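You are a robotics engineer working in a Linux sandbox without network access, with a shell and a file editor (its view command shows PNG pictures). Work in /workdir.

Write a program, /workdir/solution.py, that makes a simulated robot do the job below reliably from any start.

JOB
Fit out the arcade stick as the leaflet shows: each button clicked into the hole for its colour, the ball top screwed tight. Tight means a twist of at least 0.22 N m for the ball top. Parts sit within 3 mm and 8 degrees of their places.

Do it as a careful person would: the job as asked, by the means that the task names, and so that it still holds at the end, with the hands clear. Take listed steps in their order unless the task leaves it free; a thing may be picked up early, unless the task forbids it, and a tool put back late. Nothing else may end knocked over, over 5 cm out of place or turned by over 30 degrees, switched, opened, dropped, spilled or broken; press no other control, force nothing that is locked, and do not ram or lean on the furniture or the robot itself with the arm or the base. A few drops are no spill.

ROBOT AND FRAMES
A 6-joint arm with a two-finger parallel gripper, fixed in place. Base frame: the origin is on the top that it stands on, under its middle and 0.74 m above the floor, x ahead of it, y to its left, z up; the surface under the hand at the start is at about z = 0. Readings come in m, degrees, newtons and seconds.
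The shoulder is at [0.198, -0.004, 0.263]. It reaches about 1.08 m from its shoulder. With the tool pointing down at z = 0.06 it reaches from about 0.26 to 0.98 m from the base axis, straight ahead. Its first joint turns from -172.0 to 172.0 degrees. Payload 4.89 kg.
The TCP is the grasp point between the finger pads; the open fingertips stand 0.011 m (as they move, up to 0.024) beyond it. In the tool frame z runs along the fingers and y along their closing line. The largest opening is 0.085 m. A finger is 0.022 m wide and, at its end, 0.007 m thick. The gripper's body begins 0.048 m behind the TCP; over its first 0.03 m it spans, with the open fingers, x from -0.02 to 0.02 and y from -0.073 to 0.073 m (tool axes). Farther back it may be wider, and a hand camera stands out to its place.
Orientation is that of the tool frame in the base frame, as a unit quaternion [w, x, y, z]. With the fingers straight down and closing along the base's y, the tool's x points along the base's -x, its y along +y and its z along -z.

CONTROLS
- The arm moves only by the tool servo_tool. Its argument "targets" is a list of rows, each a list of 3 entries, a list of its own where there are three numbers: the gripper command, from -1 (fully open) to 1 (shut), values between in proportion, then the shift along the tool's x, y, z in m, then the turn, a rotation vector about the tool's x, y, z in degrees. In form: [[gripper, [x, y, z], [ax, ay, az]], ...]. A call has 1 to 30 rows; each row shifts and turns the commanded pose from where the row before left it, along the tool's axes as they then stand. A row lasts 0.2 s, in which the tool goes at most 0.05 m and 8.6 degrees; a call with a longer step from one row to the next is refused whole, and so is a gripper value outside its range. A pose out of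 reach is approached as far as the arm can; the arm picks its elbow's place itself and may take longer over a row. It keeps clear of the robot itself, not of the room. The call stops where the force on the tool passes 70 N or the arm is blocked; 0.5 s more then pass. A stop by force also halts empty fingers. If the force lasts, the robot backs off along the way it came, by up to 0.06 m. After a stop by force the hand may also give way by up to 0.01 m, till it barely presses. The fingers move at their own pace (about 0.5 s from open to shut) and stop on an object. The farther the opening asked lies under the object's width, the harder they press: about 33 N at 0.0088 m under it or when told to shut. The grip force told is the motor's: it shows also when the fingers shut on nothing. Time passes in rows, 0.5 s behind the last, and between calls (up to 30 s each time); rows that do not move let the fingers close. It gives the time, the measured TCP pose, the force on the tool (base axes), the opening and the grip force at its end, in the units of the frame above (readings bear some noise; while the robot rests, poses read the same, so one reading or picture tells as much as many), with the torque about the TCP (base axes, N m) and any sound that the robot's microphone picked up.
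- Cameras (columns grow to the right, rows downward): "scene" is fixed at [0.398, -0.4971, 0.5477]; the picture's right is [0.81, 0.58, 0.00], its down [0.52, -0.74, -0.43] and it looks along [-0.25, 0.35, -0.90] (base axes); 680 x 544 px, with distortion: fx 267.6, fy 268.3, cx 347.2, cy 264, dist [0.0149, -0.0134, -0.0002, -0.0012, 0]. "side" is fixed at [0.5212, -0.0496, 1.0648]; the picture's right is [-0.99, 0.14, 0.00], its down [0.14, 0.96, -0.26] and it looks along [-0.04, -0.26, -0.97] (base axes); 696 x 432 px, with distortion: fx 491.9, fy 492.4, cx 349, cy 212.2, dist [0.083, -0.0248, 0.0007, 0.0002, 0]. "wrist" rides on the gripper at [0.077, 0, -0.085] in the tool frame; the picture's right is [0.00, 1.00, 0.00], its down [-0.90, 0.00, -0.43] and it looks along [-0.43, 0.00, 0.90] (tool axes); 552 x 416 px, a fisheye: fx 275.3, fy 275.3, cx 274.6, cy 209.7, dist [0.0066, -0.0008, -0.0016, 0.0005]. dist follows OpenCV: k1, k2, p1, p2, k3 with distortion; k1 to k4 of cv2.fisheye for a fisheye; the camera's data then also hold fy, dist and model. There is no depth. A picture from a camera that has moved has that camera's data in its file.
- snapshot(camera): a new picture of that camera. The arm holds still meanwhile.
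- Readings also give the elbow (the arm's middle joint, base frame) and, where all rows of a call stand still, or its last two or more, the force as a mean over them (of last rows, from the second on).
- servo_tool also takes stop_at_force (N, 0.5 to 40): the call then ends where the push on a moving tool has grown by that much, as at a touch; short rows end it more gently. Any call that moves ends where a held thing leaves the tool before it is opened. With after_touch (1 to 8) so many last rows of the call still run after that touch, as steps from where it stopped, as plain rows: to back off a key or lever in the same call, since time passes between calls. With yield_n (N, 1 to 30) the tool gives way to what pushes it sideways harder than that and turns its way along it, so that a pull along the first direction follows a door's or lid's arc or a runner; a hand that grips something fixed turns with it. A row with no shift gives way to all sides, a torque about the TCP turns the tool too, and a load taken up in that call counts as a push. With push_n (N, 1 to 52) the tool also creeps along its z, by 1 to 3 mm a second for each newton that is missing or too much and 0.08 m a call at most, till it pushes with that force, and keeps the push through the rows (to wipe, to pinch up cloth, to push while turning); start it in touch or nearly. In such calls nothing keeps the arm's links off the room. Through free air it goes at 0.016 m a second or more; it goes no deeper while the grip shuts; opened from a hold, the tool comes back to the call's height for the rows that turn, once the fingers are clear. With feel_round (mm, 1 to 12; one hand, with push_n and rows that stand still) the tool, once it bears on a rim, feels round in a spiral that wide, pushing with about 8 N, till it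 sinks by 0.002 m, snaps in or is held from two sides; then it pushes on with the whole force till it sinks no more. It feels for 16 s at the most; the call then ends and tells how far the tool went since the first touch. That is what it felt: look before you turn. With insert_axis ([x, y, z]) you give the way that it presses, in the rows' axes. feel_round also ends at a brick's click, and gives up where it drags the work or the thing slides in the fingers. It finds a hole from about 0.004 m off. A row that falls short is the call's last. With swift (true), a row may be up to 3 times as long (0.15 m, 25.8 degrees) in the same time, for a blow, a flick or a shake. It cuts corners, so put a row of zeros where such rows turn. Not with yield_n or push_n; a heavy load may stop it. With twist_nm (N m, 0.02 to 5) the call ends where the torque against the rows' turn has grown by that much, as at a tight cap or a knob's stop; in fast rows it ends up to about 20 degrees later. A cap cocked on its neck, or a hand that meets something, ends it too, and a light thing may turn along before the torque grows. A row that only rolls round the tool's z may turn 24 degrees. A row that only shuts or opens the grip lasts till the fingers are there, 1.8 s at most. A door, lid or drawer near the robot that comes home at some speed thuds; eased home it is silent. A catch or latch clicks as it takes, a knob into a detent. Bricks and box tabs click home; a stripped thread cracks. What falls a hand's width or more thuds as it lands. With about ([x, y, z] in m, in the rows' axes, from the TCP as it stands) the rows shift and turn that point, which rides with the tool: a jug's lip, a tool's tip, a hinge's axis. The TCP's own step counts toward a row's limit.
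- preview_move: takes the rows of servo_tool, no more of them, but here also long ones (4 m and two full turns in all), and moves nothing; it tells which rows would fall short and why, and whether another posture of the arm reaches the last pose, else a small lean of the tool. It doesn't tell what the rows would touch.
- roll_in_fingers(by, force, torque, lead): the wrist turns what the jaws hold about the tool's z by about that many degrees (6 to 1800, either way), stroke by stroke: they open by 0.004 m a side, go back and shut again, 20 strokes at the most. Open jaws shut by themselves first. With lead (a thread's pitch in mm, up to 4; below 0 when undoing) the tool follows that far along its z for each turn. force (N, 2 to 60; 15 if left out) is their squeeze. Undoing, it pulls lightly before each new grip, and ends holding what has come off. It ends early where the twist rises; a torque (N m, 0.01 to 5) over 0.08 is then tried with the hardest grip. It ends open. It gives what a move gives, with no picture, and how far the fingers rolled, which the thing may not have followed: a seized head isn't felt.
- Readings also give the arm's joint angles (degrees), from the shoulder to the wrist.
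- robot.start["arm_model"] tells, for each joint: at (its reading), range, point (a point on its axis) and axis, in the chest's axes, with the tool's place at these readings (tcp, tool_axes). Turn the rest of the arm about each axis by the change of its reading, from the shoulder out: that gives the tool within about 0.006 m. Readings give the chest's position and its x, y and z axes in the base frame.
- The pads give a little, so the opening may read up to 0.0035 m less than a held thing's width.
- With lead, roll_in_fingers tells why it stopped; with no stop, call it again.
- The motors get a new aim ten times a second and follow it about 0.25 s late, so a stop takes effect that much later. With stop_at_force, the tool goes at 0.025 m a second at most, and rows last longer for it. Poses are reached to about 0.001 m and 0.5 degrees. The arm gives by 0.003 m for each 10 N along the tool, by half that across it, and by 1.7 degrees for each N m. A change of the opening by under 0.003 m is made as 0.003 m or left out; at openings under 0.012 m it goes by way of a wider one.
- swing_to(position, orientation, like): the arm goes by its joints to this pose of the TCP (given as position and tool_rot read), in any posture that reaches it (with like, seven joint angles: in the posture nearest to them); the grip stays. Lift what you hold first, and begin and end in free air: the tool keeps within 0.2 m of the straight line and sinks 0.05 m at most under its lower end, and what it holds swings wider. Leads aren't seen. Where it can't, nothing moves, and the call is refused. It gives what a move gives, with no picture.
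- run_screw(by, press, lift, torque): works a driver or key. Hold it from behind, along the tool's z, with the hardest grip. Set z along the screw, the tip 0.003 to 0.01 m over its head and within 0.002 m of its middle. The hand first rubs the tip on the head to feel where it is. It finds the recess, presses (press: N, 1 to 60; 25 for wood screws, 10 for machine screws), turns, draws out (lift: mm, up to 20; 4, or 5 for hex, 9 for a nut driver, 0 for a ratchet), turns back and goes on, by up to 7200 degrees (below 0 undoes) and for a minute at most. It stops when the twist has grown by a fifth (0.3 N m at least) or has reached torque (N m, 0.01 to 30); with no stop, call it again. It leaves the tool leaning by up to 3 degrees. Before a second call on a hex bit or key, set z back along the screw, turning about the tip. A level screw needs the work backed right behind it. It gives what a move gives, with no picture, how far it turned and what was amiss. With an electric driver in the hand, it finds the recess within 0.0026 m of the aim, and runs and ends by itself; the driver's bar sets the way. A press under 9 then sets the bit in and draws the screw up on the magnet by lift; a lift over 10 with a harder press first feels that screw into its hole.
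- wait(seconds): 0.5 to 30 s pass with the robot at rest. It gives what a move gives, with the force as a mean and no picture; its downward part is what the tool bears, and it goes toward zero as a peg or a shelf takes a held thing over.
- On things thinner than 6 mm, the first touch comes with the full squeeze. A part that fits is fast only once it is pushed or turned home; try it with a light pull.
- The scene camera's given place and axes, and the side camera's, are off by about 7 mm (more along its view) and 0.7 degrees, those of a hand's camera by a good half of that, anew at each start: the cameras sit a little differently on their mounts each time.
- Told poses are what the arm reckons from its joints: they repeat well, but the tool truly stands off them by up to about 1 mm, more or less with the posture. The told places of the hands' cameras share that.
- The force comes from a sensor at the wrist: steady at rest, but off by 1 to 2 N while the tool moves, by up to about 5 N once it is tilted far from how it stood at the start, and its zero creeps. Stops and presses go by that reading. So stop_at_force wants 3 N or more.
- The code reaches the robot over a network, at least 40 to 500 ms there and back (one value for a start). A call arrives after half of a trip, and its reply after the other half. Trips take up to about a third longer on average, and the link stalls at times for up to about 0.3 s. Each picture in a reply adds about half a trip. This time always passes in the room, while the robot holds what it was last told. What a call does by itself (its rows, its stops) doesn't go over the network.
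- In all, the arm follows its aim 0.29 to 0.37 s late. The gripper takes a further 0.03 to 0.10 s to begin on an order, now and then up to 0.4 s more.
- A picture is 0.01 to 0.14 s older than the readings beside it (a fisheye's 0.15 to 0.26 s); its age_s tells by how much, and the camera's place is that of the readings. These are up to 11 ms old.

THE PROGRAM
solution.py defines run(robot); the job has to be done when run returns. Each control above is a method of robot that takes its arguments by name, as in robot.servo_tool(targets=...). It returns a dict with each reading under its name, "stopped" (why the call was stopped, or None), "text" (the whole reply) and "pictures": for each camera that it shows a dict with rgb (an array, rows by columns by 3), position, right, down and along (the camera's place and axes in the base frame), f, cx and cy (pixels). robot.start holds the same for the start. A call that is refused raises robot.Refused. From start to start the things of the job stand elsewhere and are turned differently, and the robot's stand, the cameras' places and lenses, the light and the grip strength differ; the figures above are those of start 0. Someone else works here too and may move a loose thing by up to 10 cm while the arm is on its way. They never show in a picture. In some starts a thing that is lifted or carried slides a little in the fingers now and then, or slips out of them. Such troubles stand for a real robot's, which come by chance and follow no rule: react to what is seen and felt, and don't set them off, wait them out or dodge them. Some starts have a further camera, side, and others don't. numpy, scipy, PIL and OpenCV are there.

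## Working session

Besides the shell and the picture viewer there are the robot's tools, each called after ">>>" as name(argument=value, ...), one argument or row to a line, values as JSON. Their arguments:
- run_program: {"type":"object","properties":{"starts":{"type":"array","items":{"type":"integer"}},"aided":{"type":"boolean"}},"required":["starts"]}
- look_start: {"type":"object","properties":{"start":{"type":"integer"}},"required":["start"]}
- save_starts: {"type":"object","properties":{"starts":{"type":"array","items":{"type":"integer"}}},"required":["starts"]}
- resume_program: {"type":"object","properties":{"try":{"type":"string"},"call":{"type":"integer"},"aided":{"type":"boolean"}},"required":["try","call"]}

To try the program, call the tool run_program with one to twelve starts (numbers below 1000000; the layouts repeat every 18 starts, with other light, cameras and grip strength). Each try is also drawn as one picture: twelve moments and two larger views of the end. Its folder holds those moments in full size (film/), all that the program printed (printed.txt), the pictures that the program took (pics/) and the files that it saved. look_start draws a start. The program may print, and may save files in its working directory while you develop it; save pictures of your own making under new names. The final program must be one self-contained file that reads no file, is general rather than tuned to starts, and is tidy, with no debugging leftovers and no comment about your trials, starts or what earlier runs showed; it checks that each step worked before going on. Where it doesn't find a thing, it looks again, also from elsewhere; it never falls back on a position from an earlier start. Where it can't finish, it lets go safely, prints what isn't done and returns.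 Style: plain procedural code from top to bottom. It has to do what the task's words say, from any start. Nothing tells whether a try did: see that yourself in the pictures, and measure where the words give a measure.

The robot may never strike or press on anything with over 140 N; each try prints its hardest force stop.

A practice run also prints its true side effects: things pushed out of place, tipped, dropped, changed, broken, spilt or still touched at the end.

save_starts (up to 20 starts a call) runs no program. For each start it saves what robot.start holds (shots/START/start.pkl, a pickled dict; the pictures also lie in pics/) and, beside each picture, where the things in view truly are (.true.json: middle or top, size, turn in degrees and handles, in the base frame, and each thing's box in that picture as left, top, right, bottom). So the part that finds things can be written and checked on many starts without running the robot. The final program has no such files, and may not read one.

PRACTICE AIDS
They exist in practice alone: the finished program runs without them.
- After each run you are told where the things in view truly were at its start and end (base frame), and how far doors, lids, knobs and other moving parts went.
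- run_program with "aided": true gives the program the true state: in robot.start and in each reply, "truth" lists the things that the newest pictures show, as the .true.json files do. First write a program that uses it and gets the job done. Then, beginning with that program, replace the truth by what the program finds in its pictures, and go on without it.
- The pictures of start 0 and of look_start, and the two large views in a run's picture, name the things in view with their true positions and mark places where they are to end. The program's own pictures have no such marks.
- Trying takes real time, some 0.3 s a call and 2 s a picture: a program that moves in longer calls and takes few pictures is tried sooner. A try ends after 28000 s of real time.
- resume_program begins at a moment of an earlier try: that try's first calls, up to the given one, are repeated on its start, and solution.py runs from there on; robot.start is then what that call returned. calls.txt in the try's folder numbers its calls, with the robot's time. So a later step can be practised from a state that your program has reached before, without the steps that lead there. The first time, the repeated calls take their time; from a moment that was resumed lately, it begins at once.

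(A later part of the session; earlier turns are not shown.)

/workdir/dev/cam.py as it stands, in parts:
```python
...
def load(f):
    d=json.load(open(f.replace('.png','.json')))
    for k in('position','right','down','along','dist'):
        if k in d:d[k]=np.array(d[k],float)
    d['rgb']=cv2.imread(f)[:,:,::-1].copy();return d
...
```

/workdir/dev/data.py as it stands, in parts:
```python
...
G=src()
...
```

>>> run_program(
  starts=[212,213,214,215,216,217,1240,5317,20461,73009,400123,987654],
)

```text
start 212: the program ran to its end; ended at 1003 s after 476 calls; force stops 0; side effects: none; picture: runs/030_start212/film.png
truly, at the start (base frame, m): shaft sleeve middle [0.784, -0.237, 0.023], turned -147.0 degrees; dust washer middle [0.86, -0.205, 0.02], turned -180.0 degrees; red arcade button middle [0.389, -0.076, 0.023], turned -82.0 degrees; orange arcade button middle [0.315, -0.328, 0.023], turned -95.0 degrees; yellow arcade button middle [0.375, -0.173, 0.023], turned -180.0 degrees; white arcade button middle [0.321, -0.241, 0.023], turned -176.0 degrees; blue arcade button middle [0.375, -0.305, 0.023], turned -180.0 degrees; teal arcade button middle [0.268, -0.028, 0.016], turned -2.0 degrees; green arcade button middle [0.188, -0.268, 0.015], turned 121.0 degrees; white arcade button middle [0.306, -0.141, 0.023], turned 93.0 degrees; ball top middle [0.797, -0.099, 0.024], turned 77.0 degrees; arcade stick case middle [0.58, -0.205, 0.054], turned 180.0 degrees; green project board middle [0.58, -0.205, 0.012], turned 180.0 degrees; leaflet middle [0.58, -0.465, 0.133], turned 180.0 degrees
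truly, at the end (base frame, m): shaft sleeve middle [0.666, -0.203, 0.074], turned -156.0 degrees; dust washer middle [0.665, -0.203, 0.061], turned 175.0 degrees; red arcade button middle [0.577, -0.221, 0.054], turned -11.0 degrees; orange arcade button middle [0.54, -0.235, 0.054], turned -92.0 degrees; yellow arcade button middle [0.504, -0.235, 0.054], turned 177.0 degrees; white arcade button middle [0.474, -0.188, 0.054], turned -165.0 degrees; blue arcade button middle [0.584, -0.181, 0.054], turned -147.0 degrees; teal arcade button middle [0.547, -0.195, 0.054], turned 96.0 degrees; green arcade button middle [0.511, -0.195, 0.054], turned -151.0 degrees; white arcade button middle [0.467, -0.228, 0.054], turned 112.0 degrees; ball top middle [0.666, -0.203, 0.105], turned 37.0 degrees; arcade stick case middle [0.581, -0.205, 0.054], turned -180.0 degrees; green project board middle [0.58, -0.205, 0.012], turned -180.0 degrees; leaflet middle [0.58, -0.465, 0.133], turned 180.0 degrees
The teal button: the part was lost in lifting.
All parts are fitted and the ball top is tight.

start 213: the program ran to its end; ended at 893 s after 418 calls; force stops 0; side effects: none; picture: runs/030_start213/film.png
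truly, at the start (base frame, m): shaft sleeve middle [0.434, -0.427, 0.023], turned -38.0 degrees; dust washer middle [0.305, -0.14, 0.02], turned -90.0 degrees; red arcade button middle [0.451, -0.81, 0.015], turned 95.0 degrees; orange arcade button middle [0.347, -0.704, 0.023], turned 23.0 degrees; yellow arcade button middle [0.231, -0.629, 0.023], turned -43.0 degrees; white arcade button middle [0.479, -0.687, 0.016], turned 85.0 degrees; blue arcade button middle [0.368, -0.612, 0.023], turned 83.0 degrees; teal arcade button middle [0.179, -0.718, 0.023], turned -55.0 degrees; green arcade button middle [0.269, -0.804, 0.015], turned 58.0 degrees; white arcade button middle [0.248, -0.716, 0.023], turned 45.0 degrees; ball top middle [0.366, -0.128, 0.024], turned -180.0 degrees; leaflet middle [0.565, -0.42, 0.133], turned -90.0 degrees; arcade stick case middle [0.305, -0.42, 0.054], turned -90.0 degrees; green project board middle [0.305, -0.42, 0.012], turned -90.0 degrees
truly, at the end (base frame, m): shaft sleeve middle [0.302, -0.333, 0.074], turned -43.0 degrees; dust washer middle [0.302, -0.332, 0.061], turned -96.0 degrees; red arcade button middle [0.32, -0.422, 0.054], turned 34.0 degrees; orange arcade button middle [0.335, -0.458, 0.054], turned 34.0 degrees; yellow arcade button middle [0.335, -0.495, 0.054], turned -26.0 degrees; white arcade button middle [0.288, -0.524, 0.054], turned -153.0 degrees; blue arcade button middle [0.28, -0.415, 0.054], turned 100.0 degrees; teal arcade button middle [0.295, -0.451, 0.054], turned -3.0 degrees; green arcade button middle [0.295, -0.488, 0.054], turned -58.0 degrees; white arcade button middle [0.328, -0.531, 0.054], turned 64.0 degrees; ball top middle [0.302, -0.333, 0.105], turned 130.0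 degrees; arcade stick case middle [0.304, -0.418, 0.054], turned -90.0 degrees; green project board middle [0.305, -0.42, 0.012], turned -90.0 degrees; leaflet middle [0.565, -0.42, 0.133], turned -90.0 degrees
All parts are fitted and the ball top is tight.

start 214: the program ran to its end; ended at 1001 s after 476 calls; force stops 0; side effects: none; picture: runs/030_start214/film.png
truly, at the start (base frame, m): shaft sleeve middle [0.818, -0.388, 0.023], turned 115.0 degrees; dust washer middle [0.91, -0.255, 0.02], turned 180.0 degrees; red arcade button middle [0.334, -0.154, 0.023], turned -93.0 degrees; orange arcade button middle [0.317, -0.225, 0.023], turned 165.0 degrees; yellow arcade button middle [0.406, -0.094, 0.019], turned 176.0 degrees; white arcade button middle [0.252, -0.248, 0.015], turned 18.0 degrees; blue arcade button middle [0.434, -0.365, 0.023], turned -163.0 degrees; teal arcade button middle [0.325, -0.416, 0.019], turned -4.0 degrees; green arcade button middle [0.407, -0.215, 0.023], turned -55.0 degrees; white arcade button middle [0.395, -0.154, 0.023], turned 96.0 degrees; ball top middle [0.893, -0.393, 0.024], turned -158.0 degrees
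truly, at the end (base frame, m): shaft sleeve middle [0.715, -0.253, 0.074], turned 123.0 degrees; dust washer middle [0.715, -0.253, 0.061], turned 176.0 degrees; red arcade button middle [0.627, -0.271, 0.054], turned -124.0 degrees; orange arcade button middle [0.59, -0.285, 0.054], turned 162.0 degrees; yellow arcade button middle [0.554, -0.285, 0.054], turned 93.0 degrees; white arcade button middle [0.524, -0.238, 0.054], turned 63.0 degrees; blue arcade button middle [0.634, -0.231, 0.054], turned -139.0 degrees; teal arcade button middle [0.597, -0.245, 0.054], turned 48.0 degrees; green arcade button middle [0.561, -0.245, 0.054], turned -4.0 degrees; white arcade button middle [0.517, -0.278, 0.054], turned 106.0 degrees; ball top middle [0.716, -0.253, 0.105], turned -179.0 degrees; arcade stick case middle [0.631, -0.255, 0.054], turned -180.0 degrees; green project board middle [0.63, -0.255, 0.012], turned -180.0 degrees; leaflet middle [0.63, -0.523, 0.133], turned 180.0 degrees
The blue button: the grip is not on the part.
The blue button: the part did not get there.
All parts are fitted and the ball top is tight.

start 215: the program ran to its end; ended at 1015 s after 422 calls; force stops 0; side effects: none; picture: runs/030_start215/film.png
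truly, at the start (base frame, m): shaft sleeve middle [0.406, -0.22, 0.023], turned -155.0 degrees; dust washer middle [0.305, -0.14, 0.02], turned -90.0 degrees; red arcade button middle [0.36, -0.8, 0.015], turned -41.0 degrees; orange arcade button middle [0.397, -0.737, 0.023], turned -19.0 degrees; yellow arcade button middle [0.202, -0.646, 0.023], turned 107.0 degrees; white arcade button middle [0.275, -0.813, 0.015], turned -90.0 degrees; blue arcade button middle [0.422, -0.64, 0.023], turned 86.0 degrees; teal arcade button middle [0.126, -0.732, 0.016], turned -91.0 degrees; green arcade button middle [0.328, -0.682, 0.023], turned 141.0 degrees; white arcade button middle [0.257, -0.69, 0.023], turned 102.0 degrees; ball top middle [0.296, -0.207, 0.024], turned 101.0 degrees
truly, at the end (base frame, m): shaft sleeve middle [0.302, -0.332, 0.074], turned -173.0 degrees; dust washer middle [0.301, -0.332, 0.061], turned -104.0 degrees; red arcade button middle [0.32, -0.421, 0.054], turned -21.0 degrees; orange arcade button middle [0.335, -0.458, 0.054], turned -11.0 degrees; yellow arcade button middle [0.335, -0.494, 0.054], turned 124.0 degrees; white arcade button middle [0.288, -0.524, 0.054], turned -94.0 degrees; blue arcade button middle [0.28, -0.415, 0.054], turned 87.0 degrees; teal arcade button middle [0.295, -0.451, 0.054], turned -26.0 degrees; green arcade button middle [0.295, -0.487, 0.054], turned -155.0 degrees; white arcade button middle [0.328, -0.531, 0.054], turned 116.0 degrees; ball top middle [0.302, -0.332, 0.105], turned 81.0 degrees; arcade stick case middle [0.304, -0.417, 0.054], turned -90.0 degrees; green project board middle [0.305, -0.42, 0.012], turned -90.0 degrees; leaflet middle [0.565, -0.42, 0.133], turned -90.0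 degrees
All parts are fitted and the ball top is tight.

start 216: the program ran to its end; ended at 892 s after 392 calls; force stops 0; side effects: none; picture: runs/030_start216/film.png
truly, at the start (base frame, m): shaft sleeve middle [0.784, -0.35, 0.023], turned -80.0 degrees; dust washer middle [0.86, -0.305, 0.02], turned -180.0 degrees; red arcade button middle [0.367, -0.263, 0.023], turned 165.0 degrees; orange arcade button middle [0.188, -0.276, 0.015], turned 91.0 degrees; yellow arcade button middle [0.189, -0.344, 0.015], turned -66.0 degrees; white arcade button middle [0.258, -0.422, 0.023], turned -165.0 degrees; blue arcade button middle [0.362, -0.324, 0.023], turned -87.0 degrees; teal arcade button middle [0.258, -0.174, 0.023], turned -69.0 degrees; green arcade button middle [0.309, -0.397, 0.023], turned 82.0 degrees; white arcade button middle [0.347, -0.169, 0.023], turned 85.0 degrees; ball top middle [0.78, -0.179, 0.024], turned -178.0 degrees; arcade stick case middle [0.58, -0.305, 0.054], turned -180.0 degrees; green project board middle [0.58, -0.305, 0.012], turned -180.0 degrees
truly, at the end (base frame, m): shaft sleeve middle [0.666, -0.302, 0.074], turned -82.0 degrees; dust washer middle [0.666, -0.302, 0.061], turned 164.0 degrees; red arcade button middle [0.577, -0.321, 0.054], turned 115.0 degrees; orange arcade button middle [0.54, -0.335, 0.054], turned 120.0 degrees; yellow arcade button middle [0.504, -0.335, 0.054], turned -32.0 degrees; white arcade button middle [0.474, -0.288, 0.054], turned -100.0 degrees; blue arcade button middle [0.584, -0.281, 0.054], turned -138.0 degrees; teal arcade button middle [0.547, -0.295, 0.054], turned -78.0 degrees; green arcade button middle [0.511, -0.295, 0.054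], turned 143.0 degrees; white arcade button middle [0.467, -0.328, 0.054], turned 87.0 degrees; ball top middle [0.666, -0.302, 0.105], turned 145.0 degrees; arcade stick case middle [0.581, -0.305, 0.054], turned -180.0 degrees; green project board middle [0.58, -0.305, 0.012], turned -180.0 degrees; leaflet middle [0.58, -0.565, 0.133], turned 180.0 degrees
All parts are fitted and the ball top is tight.

start 217: the program ran to its end; ended at 1142 s after 469 calls; force stops 0; side effects: none; picture: runs/030_start217/film.png
truly, at the start (base frame, m): shaft sleeve middle [0.36, 0.823, 0.023], turned -50.0 degrees; dust washer middle [0.255, 0.91, 0.02], turned -90.0 degrees; red arcade button middle [0.162, 0.354, 0.023], turned 96.0 degrees; orange arcade button middle [0.392, 0.323, 0.023], turned 153.0 degrees; yellow arcade button middle [0.276, 0.401, 0.023], turned 78.0 degrees; white arcade button middle [0.337, 0.264, 0.015], turned 11.0 degrees; blue arcade button middle [0.355, 0.425, 0.023], turned -90.0 degrees; teal arcade button middle [0.199, 0.238, 0.015], turned -161.0 degrees; green arcade button middle [0.08, 0.347, 0.016], turned -90.0 degrees; white arcade button middle [0.22, 0.309, 0.023], turned 98.0 degrees; ball top middle [0.187, 0.836, 0.024], turned 165.0 degrees; leaflet middle [0.515, 0.63, 0.133], turned -90.0 degrees; arcade stick case middle [0.255, 0.63, 0.054], turned -90.0 degrees; green project board middle [0.255, 0.63, 0.012], turned -90.0 degrees
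truly, at the end (base frame, m): shaft sleeve middle [0.252, 0.716, 0.074], turned -58.0 degrees; dust washer middle [0.252, 0.716, 0.061], turned -101.0 degrees; red arcade button middle [0.27, 0.627, 0.054], turned 147.0 degrees; orange arcade button middle [0.284, 0.59, 0.054], turned 133.0 degrees; yellow arcade button middle [0.285, 0.554, 0.054], turned -33.0 degrees; white arcade button middle [0.238, 0.524, 0.054], turned 76.0 degrees; blue arcade button middle [0.23, 0.634, 0.054], turned -79.0 degrees; teal arcade button middle [0.244, 0.597, 0.054], turned -56.0 degrees; green arcade button middle [0.245, 0.561, 0.054], turned -26.0 degrees; white arcade button middle [0.278, 0.517, 0.054], turned 116.0 degrees; ball top middle [0.252, 0.716, 0.105], turned 136.0 degrees; arcade stick case middle [0.254, 0.631, 0.054], turned -90.0 degrees; green project board middle [0.255, 0.63, 0.012], turned -90.0 degrees; leaflet middle [0.515, 0.63, 0.133], turned -90.0 degrees
The white washer: the part did not go home.
All parts are fitted and the ball top is tight.

start 1240: the program ran to its end; ended at 965 s after 387 calls; force stops 0; side effects: none; picture: runs/030_start1240/film.png
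truly, at the start (base frame, m): shaft sleeve middle [0.818, -0.388, 0.023], turned 115.0 degrees; dust washer middle [0.91, -0.255, 0.02], turned 180.0 degrees; red arcade button middle [0.334, -0.154, 0.023], turned -93.0 degrees; orange arcade button middle [0.317, -0.225, 0.023], turned 165.0 degrees; yellow arcade button middle [0.406, -0.094, 0.019], turned 176.0 degrees; white arcade button middle [0.252, -0.248, 0.015], turned 18.0 degrees; blue arcade button middle [0.434, -0.365, 0.023], turned -163.0 degrees; teal arcade button middle [0.325, -0.416, 0.019], turned -4.0 degrees; green arcade button middle [0.407, -0.215, 0.023], turned -55.0 degrees; white arcade button middle [0.395, -0.154, 0.023], turned 96.0 degrees; ball top middle [0.893, -0.393, 0.024], turned -158.0 degrees; leaflet middle [0.63, -0.523, 0.133], turned 180.0 degrees
truly, at the end (base frame, m): shaft sleeve middle [0.716, -0.253, 0.074], turned 113.0 degrees; dust washer middle [0.716, -0.254, 0.061], turned 179.0 degrees; red arcade button middle [0.627, -0.271, 0.054], turned -124.0 degrees; orange arcade button middle [0.59, -0.285, 0.054], turned 161.0 degrees; yellow arcade button middle [0.554, -0.285, 0.054], turned 78.0 degrees; white arcade button middle [0.524, -0.238, 0.054], turned 63.0 degrees; blue arcade button middle [0.634, -0.231, 0.054], turned 177.0 degrees; teal arcade button middle [0.597, -0.245, 0.054], turned 47.0 degrees; green arcade button middle [0.561, -0.245, 0.054], turned -11.0 degrees; white arcade button middle [0.517, -0.278, 0.054], turned 101.0 degrees; ball top middle [0.716, -0.253, 0.105], turned 177.0 degrees; arcade stick case middle [0.631, -0.255, 0.054], turned 180.0 degrees; green project board middle [0.63, -0.255, 0.012], turned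 -180.0 degrees; leaflet middle [0.63, -0.523, 0.133], turned 180.0 degrees
The red ball: the ball top is not in the fingers.
All parts are fitted and the ball top is tight.

start 5317: the program ran to its end; ended at 848 s after 416 calls; force stops 0; side effects: none; picture: runs/030_start5317/film.png
truly, at the start (base frame, m): shaft sleeve middle [0.787, -0.389, 0.023], turned 32.0 degrees; dust washer middle [0.86, -0.255, 0.02], turned -180.0 degrees; red arcade button middle [0.39, -0.152, 0.023], turned 167.0 degrees; orange arcade button middle [0.381, -0.228, 0.023], turned -174.0 degrees; yellow arcade button middle [0.399, -0.094, 0.019], turned 172.0 degrees; white arcade button middle [0.278, -0.363, 0.023], turned 87.0 degrees; blue arcade button middle [0.383, -0.292, 0.023], turned -13.0 degrees; teal arcade button middle [0.293, -0.179, 0.023], turned 68.0 degrees; green arcade button middle [0.329, -0.285, 0.023], turned -82.0 degrees; white arcade button middle [0.187, -0.296, 0.015], turned -118.0 degrees; ball top middle [0.769, -0.171, 0.024], turned -65.0 degrees; leaflet middle [0.58, -0.515, 0.133], turned 180.0 degrees
truly, at the end (base frame, m): shaft sleeve middle [0.666, -0.253, 0.074], turned 26.0 degrees; dust washer middle [0.666, -0.252, 0.061], turned -177.0 degrees; red arcade button middle [0.577, -0.271, 0.054], turned -146.0 degrees; orange arcade button middle [0.54, -0.285, 0.054], turned -161.0 degrees; yellow arcade button middle [0.504, -0.285, 0.054], turned 81.0 degrees; white arcade button middle [0.474, -0.238, 0.054], turned 117.0 degrees; blue arcade button middle [0.584, -0.231, 0.054], turned 28.0 degrees; teal arcade button middle [0.547, -0.245, 0.054], turned 90.0 degrees; green arcade button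 middle [0.511, -0.245, 0.054], turned -27.0 degrees; white arcade button middle [0.467, -0.278, 0.054], turned -70.0 degrees; ball top middle [0.666, -0.253, 0.105], turned -96.0 degrees; arcade stick case middle [0.581, -0.255, 0.054], turned -180.0 degrees; green project board middle [0.58, -0.255, 0.012], turned 180.0 degrees; leaflet middle [0.58, -0.515, 0.133], turned 180.0 degrees
The orange button: the part did not get there.
All parts are fitted and the ball top is tight.

start 20461: the program ran to its end; ended at 2205 s after 1144 calls; force stops 0; side effects: none; picture: runs/030_start20461/film.png
truly, at the start (base frame, m): shaft sleeve middle [0.65, -0.384, 0.023], turned 110.0 degrees; dust washer middle [0.91, -0.255, 0.02], turned -180.0 degrees; red arcade button middle [0.409, -0.138, 0.023], turned -62.0 degrees; orange arcade button middle [0.356, -0.304, 0.023], turned -92.0 degrees; yellow arcade button middle [0.425, -0.223, 0.023], turned -180.0 degrees; white arcade button middle [0.249, -0.41, 0.015], turned 78.0 degrees; blue arcade button middle [0.425, -0.355, 0.023], turned -180.0 degrees; teal arcade button middle [0.343, -0.08, 0.016], turned -172.0 degrees; green arcade button middle [0.372, -0.246, 0.023], turned -139.0 degrees; white arcade button middle [0.239, -0.193, 0.015], turned -73.0 degrees; ball top middle [0.878, -0.2, 0.024], turned -30.0 degrees; arcade stick case middle [0.63, -0.255, 0.054], turned 180.0 degrees; green project board middle [0.63, -0.255, 0.012], turned 180.0 degrees
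truly, at the end (base frame, m): shaft sleeve middle [0.716, -0.253, 0.075], turned 121.0 degrees; dust washer middle [0.716, -0.234, 0.078], turned -117.0 degrees; red arcade button middle [0.626, -0.271, 0.054], turned 3.0 degrees; orange arcade button middle [0.59, -0.285, 0.054], turned -163.0 degrees; yellow arcade button middle [0.553, -0.285, 0.054], turned 177.0 degrees; white arcade button middle [0.517, -0.278, 0.054], turned 118.0 degrees; blue arcade button middle [0.633, -0.231, 0.054], turned -138.0 degrees; teal arcade button middle [0.597, -0.245, 0.054], turned -79.0 degrees; green arcade button middle [0.56, -0.245, 0.054], turned -87.0 degrees; white arcade button middle [0.524, -0.238, 0.054], turned -27.0 degrees; ball top middle [0.878, -0.2, 0.024], turned -30.0 degrees
The white button: the grip is not on the part.
The white washer: the part was lost.
The white washer: no white washer was found.
The white washer: no white washer was found.
The white washer: no white washer was found.
The white washer: no white washer was found.
The white washer: no white washer was found.
The white washer: no white washer was found.
The white washer: no white washer was found.
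The white washer: no white washer was found.
The white washer: no white washer was found.
The white washer: no white washer was found.
The white washer: no white washer was found.
Not done: the white washer.
Not done: the red ball.

start 73009: the program ran to its end; ended at 840 s after 416 calls; force stops 0; side effects: none; picture: runs/030_start73009/film.png
truly, at the start (base frame, m): shaft sleeve middle [0.36, 0.823, 0.023], turned -50.0 degrees; dust washer middle [0.255, 0.91, 0.02], turned -90.0 degrees; red arcade button middle [0.162, 0.354, 0.023], turned 96.0 degrees; orange arcade button middle [0.392, 0.323, 0.023], turned 153.0 degrees; yellow arcade button middle [0.276, 0.401, 0.023], turned 78.0 degrees; white arcade button middle [0.337, 0.265, 0.015], turned 11.0 degrees; blue arcade button middle [0.355, 0.425, 0.023], turned -90.0 degrees; teal arcade button middle [0.199, 0.238, 0.015], turned -161.0 degrees; green arcade button middle [0.08, 0.347, 0.016], turned -90.0 degrees; white arcade button middle [0.22, 0.309, 0.023], turned 98.0 degrees; ball top middle [0.187, 0.836, 0.024], turned 165.0 degrees
truly, at the end (base frame, m): shaft sleeve middle [0.252, 0.715, 0.074], turned -56.0 degrees; dust washer middle [0.253, 0.715, 0.061], turned -51.0 degrees; red arcade button middle [0.271, 0.627, 0.054], turned 31.0 degrees; orange arcade button middle [0.285, 0.59, 0.054], turned 133.0 degrees; yellow arcade button middle [0.285, 0.554, 0.054], turned 127.0 degrees; white arcade button middle [0.278, 0.517, 0.054], turned 42.0 degrees; blue arcade button middle [0.231, 0.634, 0.054], turned -78.0 degrees; teal arcade button middle [0.245, 0.597, 0.054], turned -58.0 degrees; green arcade button middle [0.245, 0.561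, 0.054], turned -27.0 degrees; white arcade button middle [0.238, 0.524, 0.054], turned 160.0 degrees; ball top middle [0.252, 0.716, 0.105], turned 136.0 degrees; arcade stick case middle [0.255, 0.631, 0.054], turned -90.0 degrees; green project board middle [0.255, 0.63, 0.012], turned -90.0 degrees; leaflet middle [0.514, 0.63, 0.133], turned -90.0 degrees
All parts are fitted and the ball top is tight.

start 400123: the program ran to its end; ended at 1032 s after 510 calls; force stops 0; side effects: none; picture: runs/030_start400123/film.png
truly, at the start (base frame, m): shaft sleeve middle [0.36, 0.823, 0.023], turned -50.0 degrees; dust washer middle [0.255, 0.91, 0.02], turned -90.0 degrees; red arcade button middle [0.162, 0.354, 0.023], turned 96.0 degrees; orange arcade button middle [0.392, 0.323, 0.023], turned 153.0 degrees; yellow arcade button middle [0.276, 0.401, 0.023], turned 78.0 degrees; white arcade button middle [0.337, 0.265, 0.015], turned 11.0 degrees; blue arcade button middle [0.355, 0.425, 0.023], turned -90.0 degrees; teal arcade button middle [0.199, 0.238, 0.015], turned -161.0 degrees; green arcade button middle [0.08, 0.347, 0.016], turned -90.0 degrees; white arcade button middle [0.22, 0.309, 0.023], turned 98.0 degrees; ball top middle [0.187, 0.836, 0.024], turned 165.0 degrees; arcade stick case middle [0.255, 0.63, 0.054], turned -90.0 degrees; green project board middle [0.255, 0.63, 0.012], turned -90.0 degrees; leaflet middle [0.514, 0.63, 0.133], turned -90.0 degrees
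truly, at the end (base frame, m): shaft sleeve middle [0.252, 0.716, 0.074], turned -53.0 degrees; dust washer middle [0.252, 0.716, 0.061], turned -161.0 degrees; red arcade button middle [0.27, 0.627, 0.054], turned 102.0 degrees; orange arcade button middle [0.285, 0.59, 0.054], turned -178.0 degrees; yellow arcade button middle [0.285, 0.554, 0.054], turned 57.0 degrees; white arcade button middle [0.278, 0.517, 0.054], turned -19.0 degrees; blue arcade button middle [0.23, 0.634, 0.054], turned -101.0 degrees; teal arcade button middle [0.244, 0.597, 0.054], turned -101.0 degrees; green arcade button middle [0.245, 0.561, 0.054], turned -11.0 degrees; white arcade button middle [0.238, 0.524, 0.054], turned 162.0 degrees; ball top middle [0.252, 0.716, 0.105], turned 137.0 degrees; arcade stick case middle [0.254, 0.631, 0.054], turned -90.0 degrees; green project board middle [0.255, 0.63, 0.012], turned -90.0 degrees; leaflet middle [0.514, 0.63, 0.133], turned -90.0 degrees
The green button: the part did not get there.
The green button: the button lies cocked in its hole.
All parts are fitted and the ball top is tight.

start 987654: the program ran to its end; ended at 989 s after 485 calls; force stops 0; side effects: none; picture: runs/030_start987654/film.png
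truly, at the start (base frame, m): shaft sleeve middle [0.803, -0.229, 0.023], turned 162.0 degrees; dust washer middle [0.86, -0.205, 0.02], turned -180.0 degrees; red arcade button middle [0.349, -0.038, 0.016], turned 176.0 degrees; orange arcade button middle [0.322, -0.325, 0.023], turned 171.0 degrees; yellow arcade button middle [0.375, -0.173, 0.023], turned 180.0 degrees; white arcade button middle [0.19, -0.255, 0.015], turned -74.0 degrees; blue arcade button middle [0.375, -0.305, 0.023], turned 180.0 degrees; teal arcade button middle [0.187, -0.149, 0.015], turned -135.0 degrees; green arcade button middle [0.355, -0.239, 0.023], turned 180.0 degrees; white arcade button middle [0.266, -0.333, 0.023], turned -63.0 degrees; ball top middle [0.794, -0.158, 0.024], turned -159.0 degrees; leaflet middle [0.58, -0.465, 0.133], turned 180.0 degrees; arcade stick case middle [0.58, -0.205, 0.054], turned 180.0 degrees; green project board middle [0.58, -0.205, 0.012], turned 180.0 degrees
truly, at the end (base frame, m): shaft sleeve middle [0.666, -0.203, 0.074], turned 153.0 degrees; dust washer middle [0.666, -0.203, 0.061], turned 176.0 degrees; red arcade button middle [0.577, -0.221, 0.054], turned -139.0 degrees; orange arcade button middle [0.54, -0.235, 0.054], turned -171.0 degrees; yellow arcade button middle [0.504, -0.235, 0.054], turned -175.0 degrees; white arcade button middle [0.467, -0.228, 0.054], turned -27.0 degrees; blue arcade button middle [0.584, -0.181, 0.054], turned -88.0 degrees; teal arcade button middle [0.547, -0.195, 0.054], turned -162.0 degrees; green arcade button middle [0.511, -0.195, 0.054], turned 176.0 degrees; white arcade button middle [0.474, -0.188, 0.054], turned 13.0 degrees; ball top middle [0.666, -0.202, 0.105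], turned 169.0 degrees; arcade stick case middle [0.581, -0.205, 0.054], turned -180.0 degrees; green project board middle [0.58, -0.205, 0.012], turned -180.0 degrees; leaflet middle [0.58, -0.465, 0.133], turned 180.0 degrees
The teal button: the part did not get there.
The blue button: the part was lost in lifting.
All parts are fitted and the ball top is tight.
```

```bash
cd /workdir; r=runs/030_start20461; awk '$2>640 && $2<800' $r/calls.txt | awk '{printf "%s:%s:%s ", $1,$2,substr($4,1,4)}'; echo; ls $r/pics | grep -c png; ls $r/film
```

```text
397:640.5:serv 398:642.9:serv 399:644.9:serv 400:646.4:serv 401:648.4:serv 402:649.5:serv 403:649.6:snap 404:654.0:serv 405:654.1:snap 406:658.1:serv 407:658.2:snap 408:660.9:serv 409:661.0:snap 410:666.2:serv 411:666.4:snap 412:669.4:serv 413:669.5:snap 414:672.3:serv 415:672.4:snap 416:678.0:serv 417:678.0:snap 418:681.5:serv 419:681.6:snap 420:683.9:serv 421:683.9:snap 422:687.8:serv 423:687.9:snap 424:693.9:serv 425:694.0:snap 426:698.2:serv 427:704.9:serv 428:706.6:serv 429:708.8:serv 430:708.9:snap 431:712.5:serv 432:712.6:snap 433:715.8:serv 434:715.9:snap 435:718.7:serv 436:718.8:snap 437:721.4:serv 438:721.5:snap 439:724.7:serv 440:724.8:snap 441:728.5:serv 442:728.6:snap 443:732.4:serv 444:732.5:snap 445:736.5:serv 446:736.6:snap 447:738.9:serv 448:742.0:serv 449:742.1:snap 450:745.2:serv 451:745.2:snap 452:747.9:serv 453:748.0:snap 454:761.0:serv 455:763.4:serv 456:763.5:snap 457:768.0:serv 458:768.0:snap 459:772.1:serv 460:772.2:snap 461:775.5:serv 462:775.6:snap 463:778.2:serv 464:778.4:snap 465:783.0:serv 466:783.1:snap 467:790.0:serv 468:791.9:serv 469:792.0:snap 470:796.5:serv 471:796.6:snap 
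441
00_0s.png
01_55s.png
02_102s.png
03_209s.png
04_326s.png
05_506s.png
06_694s.png
07_859s.png
08_1061s.png
09_1452s.png
10_1792s.png
11_2205s.png
```

View /workdir/runs/030_start20461/film.png

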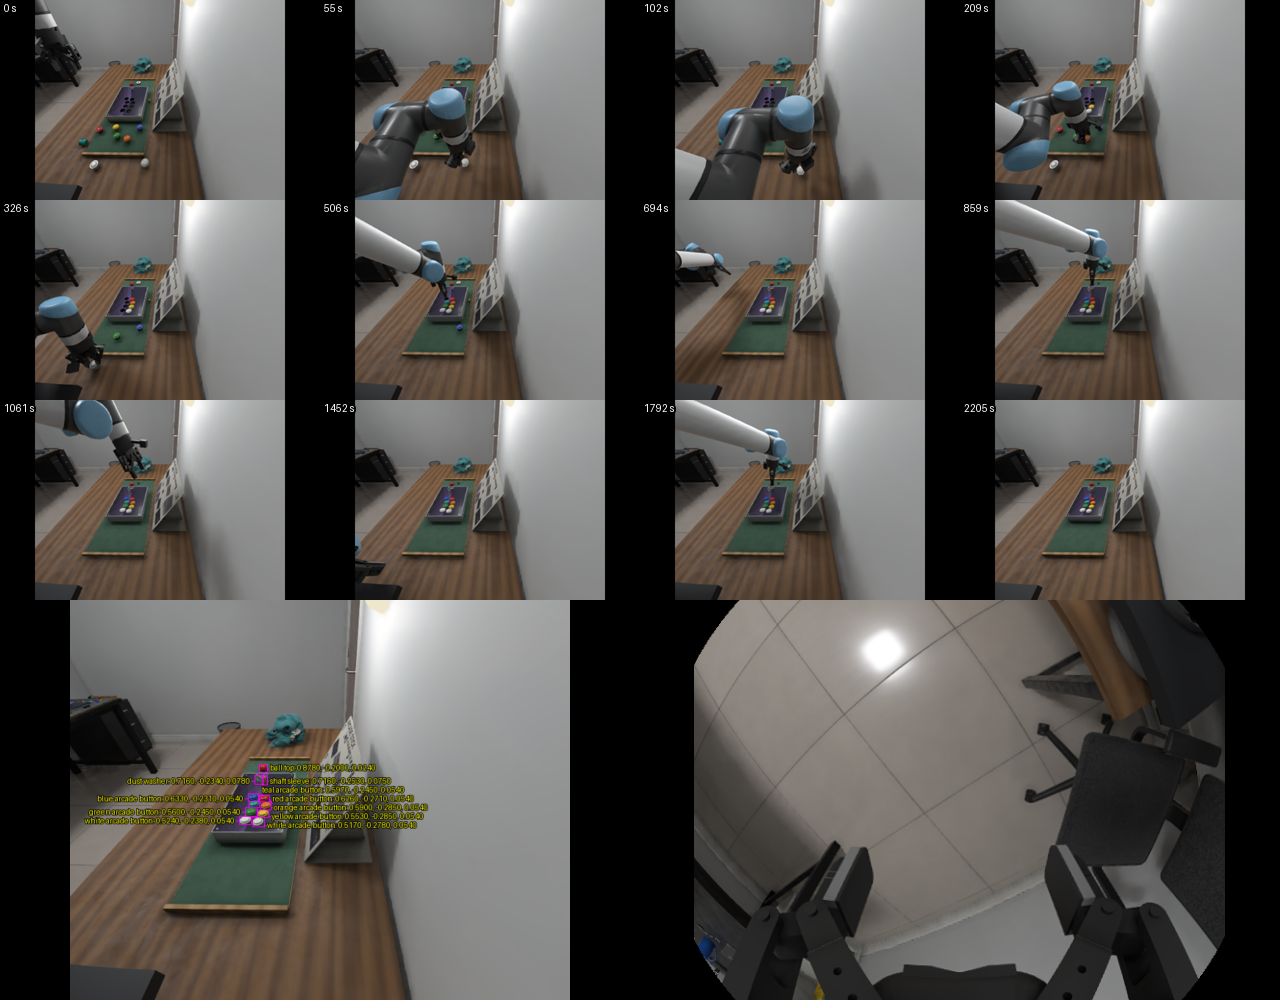

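```bash
cd /workdir && cat > dev/t_seq.py <<'E'
import sys,glob,json,cv2,numpy as np
sys.path.insert(0,'/workdir/dev')
from data import G
from types import SimpleNamespace
run,a,b=sys.argv[1],int(sys.argv[2]),int(sys.argv[3]); P=np.array(eval(sys.argv[4]))
T=[];times={int(l.split()[0]):l.split()[1] for l in open(run+'/calls.txt')}
for f in sorted(glob.glob(run+'/pics/*_wrist.png'),key=lambda s:int(s.split('/')[-1].split('_')[0])):
    n=int(f.split('/')[-1].split('_')[0])
    if not a<=n<=b: continue
    d=json.load(open(f[:-3]+'json')); im=cv2.imread(f); d['rgb']=im; v=G['make_view'](d); u=G['project'](v,P)
    c=cv2.resize(cv2.getRectSubPix(im,(150,150),(float(u[0]),float(u[1]))),(300,300),interpolation=cv2.INTER_CUBIC)
    cv2.putText(c,f'{n} {times.get(n)}',(4,20),0,0.6,(0,255,255),2);T.append(c)
while len(T)%5: T.append(0*T[0])
cv2.imwrite('/tmp/seq.png',np.vstack([np.hstack(T[i:i+5]) for i in range(0,len(T),5)]))
E
dev/py dev/t_seq.py runs/030_start20461 378 420 "[0.716,-0.25,0.08]"; sed -n 376,403p runs/030_start20461/calls.txt | awk '{printf "%s:%s:%s ", $1,$2,substr($4,1,4)}'
```

```text
376:609.2:serv 377:609.3:snap 378:611.7:serv 379:611.8:snap 380:615.9:serv 381:616.1:snap 382:618.2:serv 383:620.0:serv 384:620.1:snap 385:621.9:serv 386:624.7:serv 387:626.0:serv 388:627.3:serv 389:628.7:serv 390:629.8:serv 391:630.9:serv 392:631.0:snap 393:633.2:serv 394:636.6:serv 395:638.3:serv 396:638.4:snap 397:640.5:serv 398:642.9:serv 399:644.9:serv 400:646.4:serv 401:648.4:serv 402:649.5:serv 403:649.6:snap 
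```

View /tmp/seq.png

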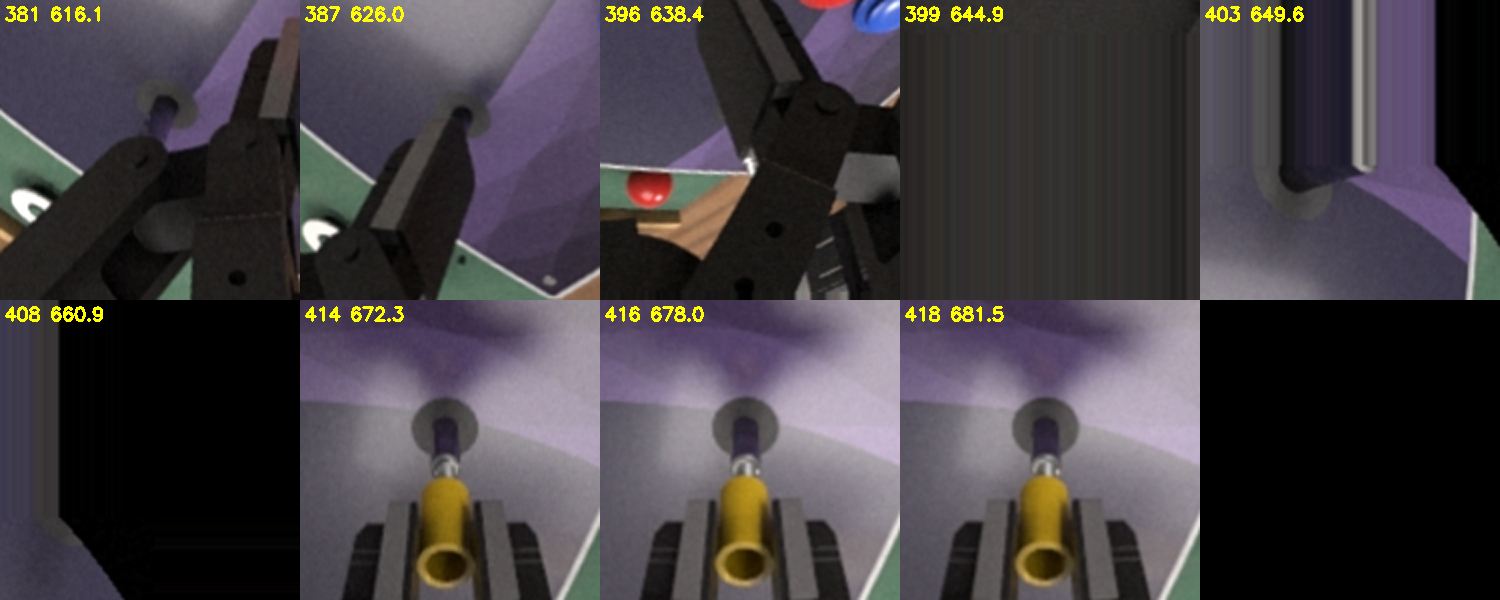

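```bash
cd /workdir && python3 - <<'E'
s=open('dev/t_seq.py').read()
s=s.replace("""for f in sorted(glob.glob(run+'/pics/*_wrist.png'),key=lambda s:int(s.split('/')[-1].split('_')[0])):
    n=int(f.split('/')[-1].split('_')[0])
""","""snaps=[int(l.split()[0]) for l in open(run+'/calls.txt') if 'snapshot' in l]
for n,f in zip(snaps,sorted(glob.glob(run+'/pics/*_wrist.png'),key=lambda s:int(s.split('/')[-1].split('_')[0]))[1:]):
""")
open('dev/t_seq.py','w').write(s)
E
dev/py dev/t_seq.py runs/030_start20461 392 421 "[0.716,-0.25,0.09]"
```

```text
(no output)
```

View /tmp/seq.png

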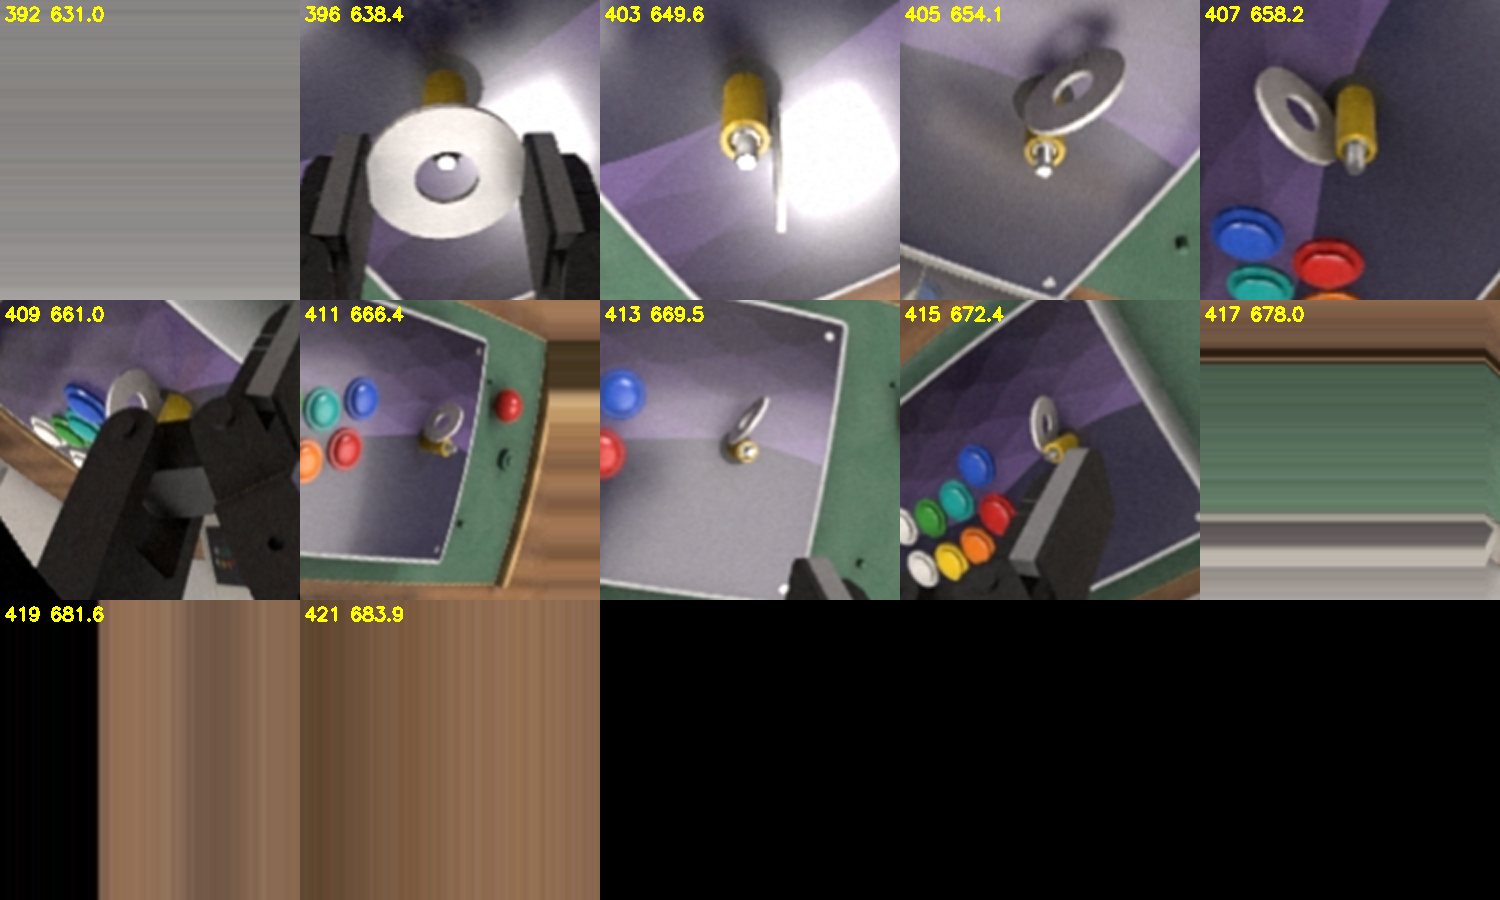

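```bash
cd /workdir && cmp solution.py dev/final_029.py && echo same && wc -l src/* && ls | head -50 && ls -d */ | head -80
```

```text
same
  115 src/1_const.py
  132 src/2_arm.py
  158 src/3_move.py
  109 src/4_camera.py
  160 src/5_case.py
  312 src/6_parts.py
  278 src/7_hand.py
  218 src/8_fit.py
 1482 total
__pycache__
dev
pics
runs
shots
solution.py
src
start0
__pycache__/
dev/
pics/
runs/
shots/
src/
start0/
```

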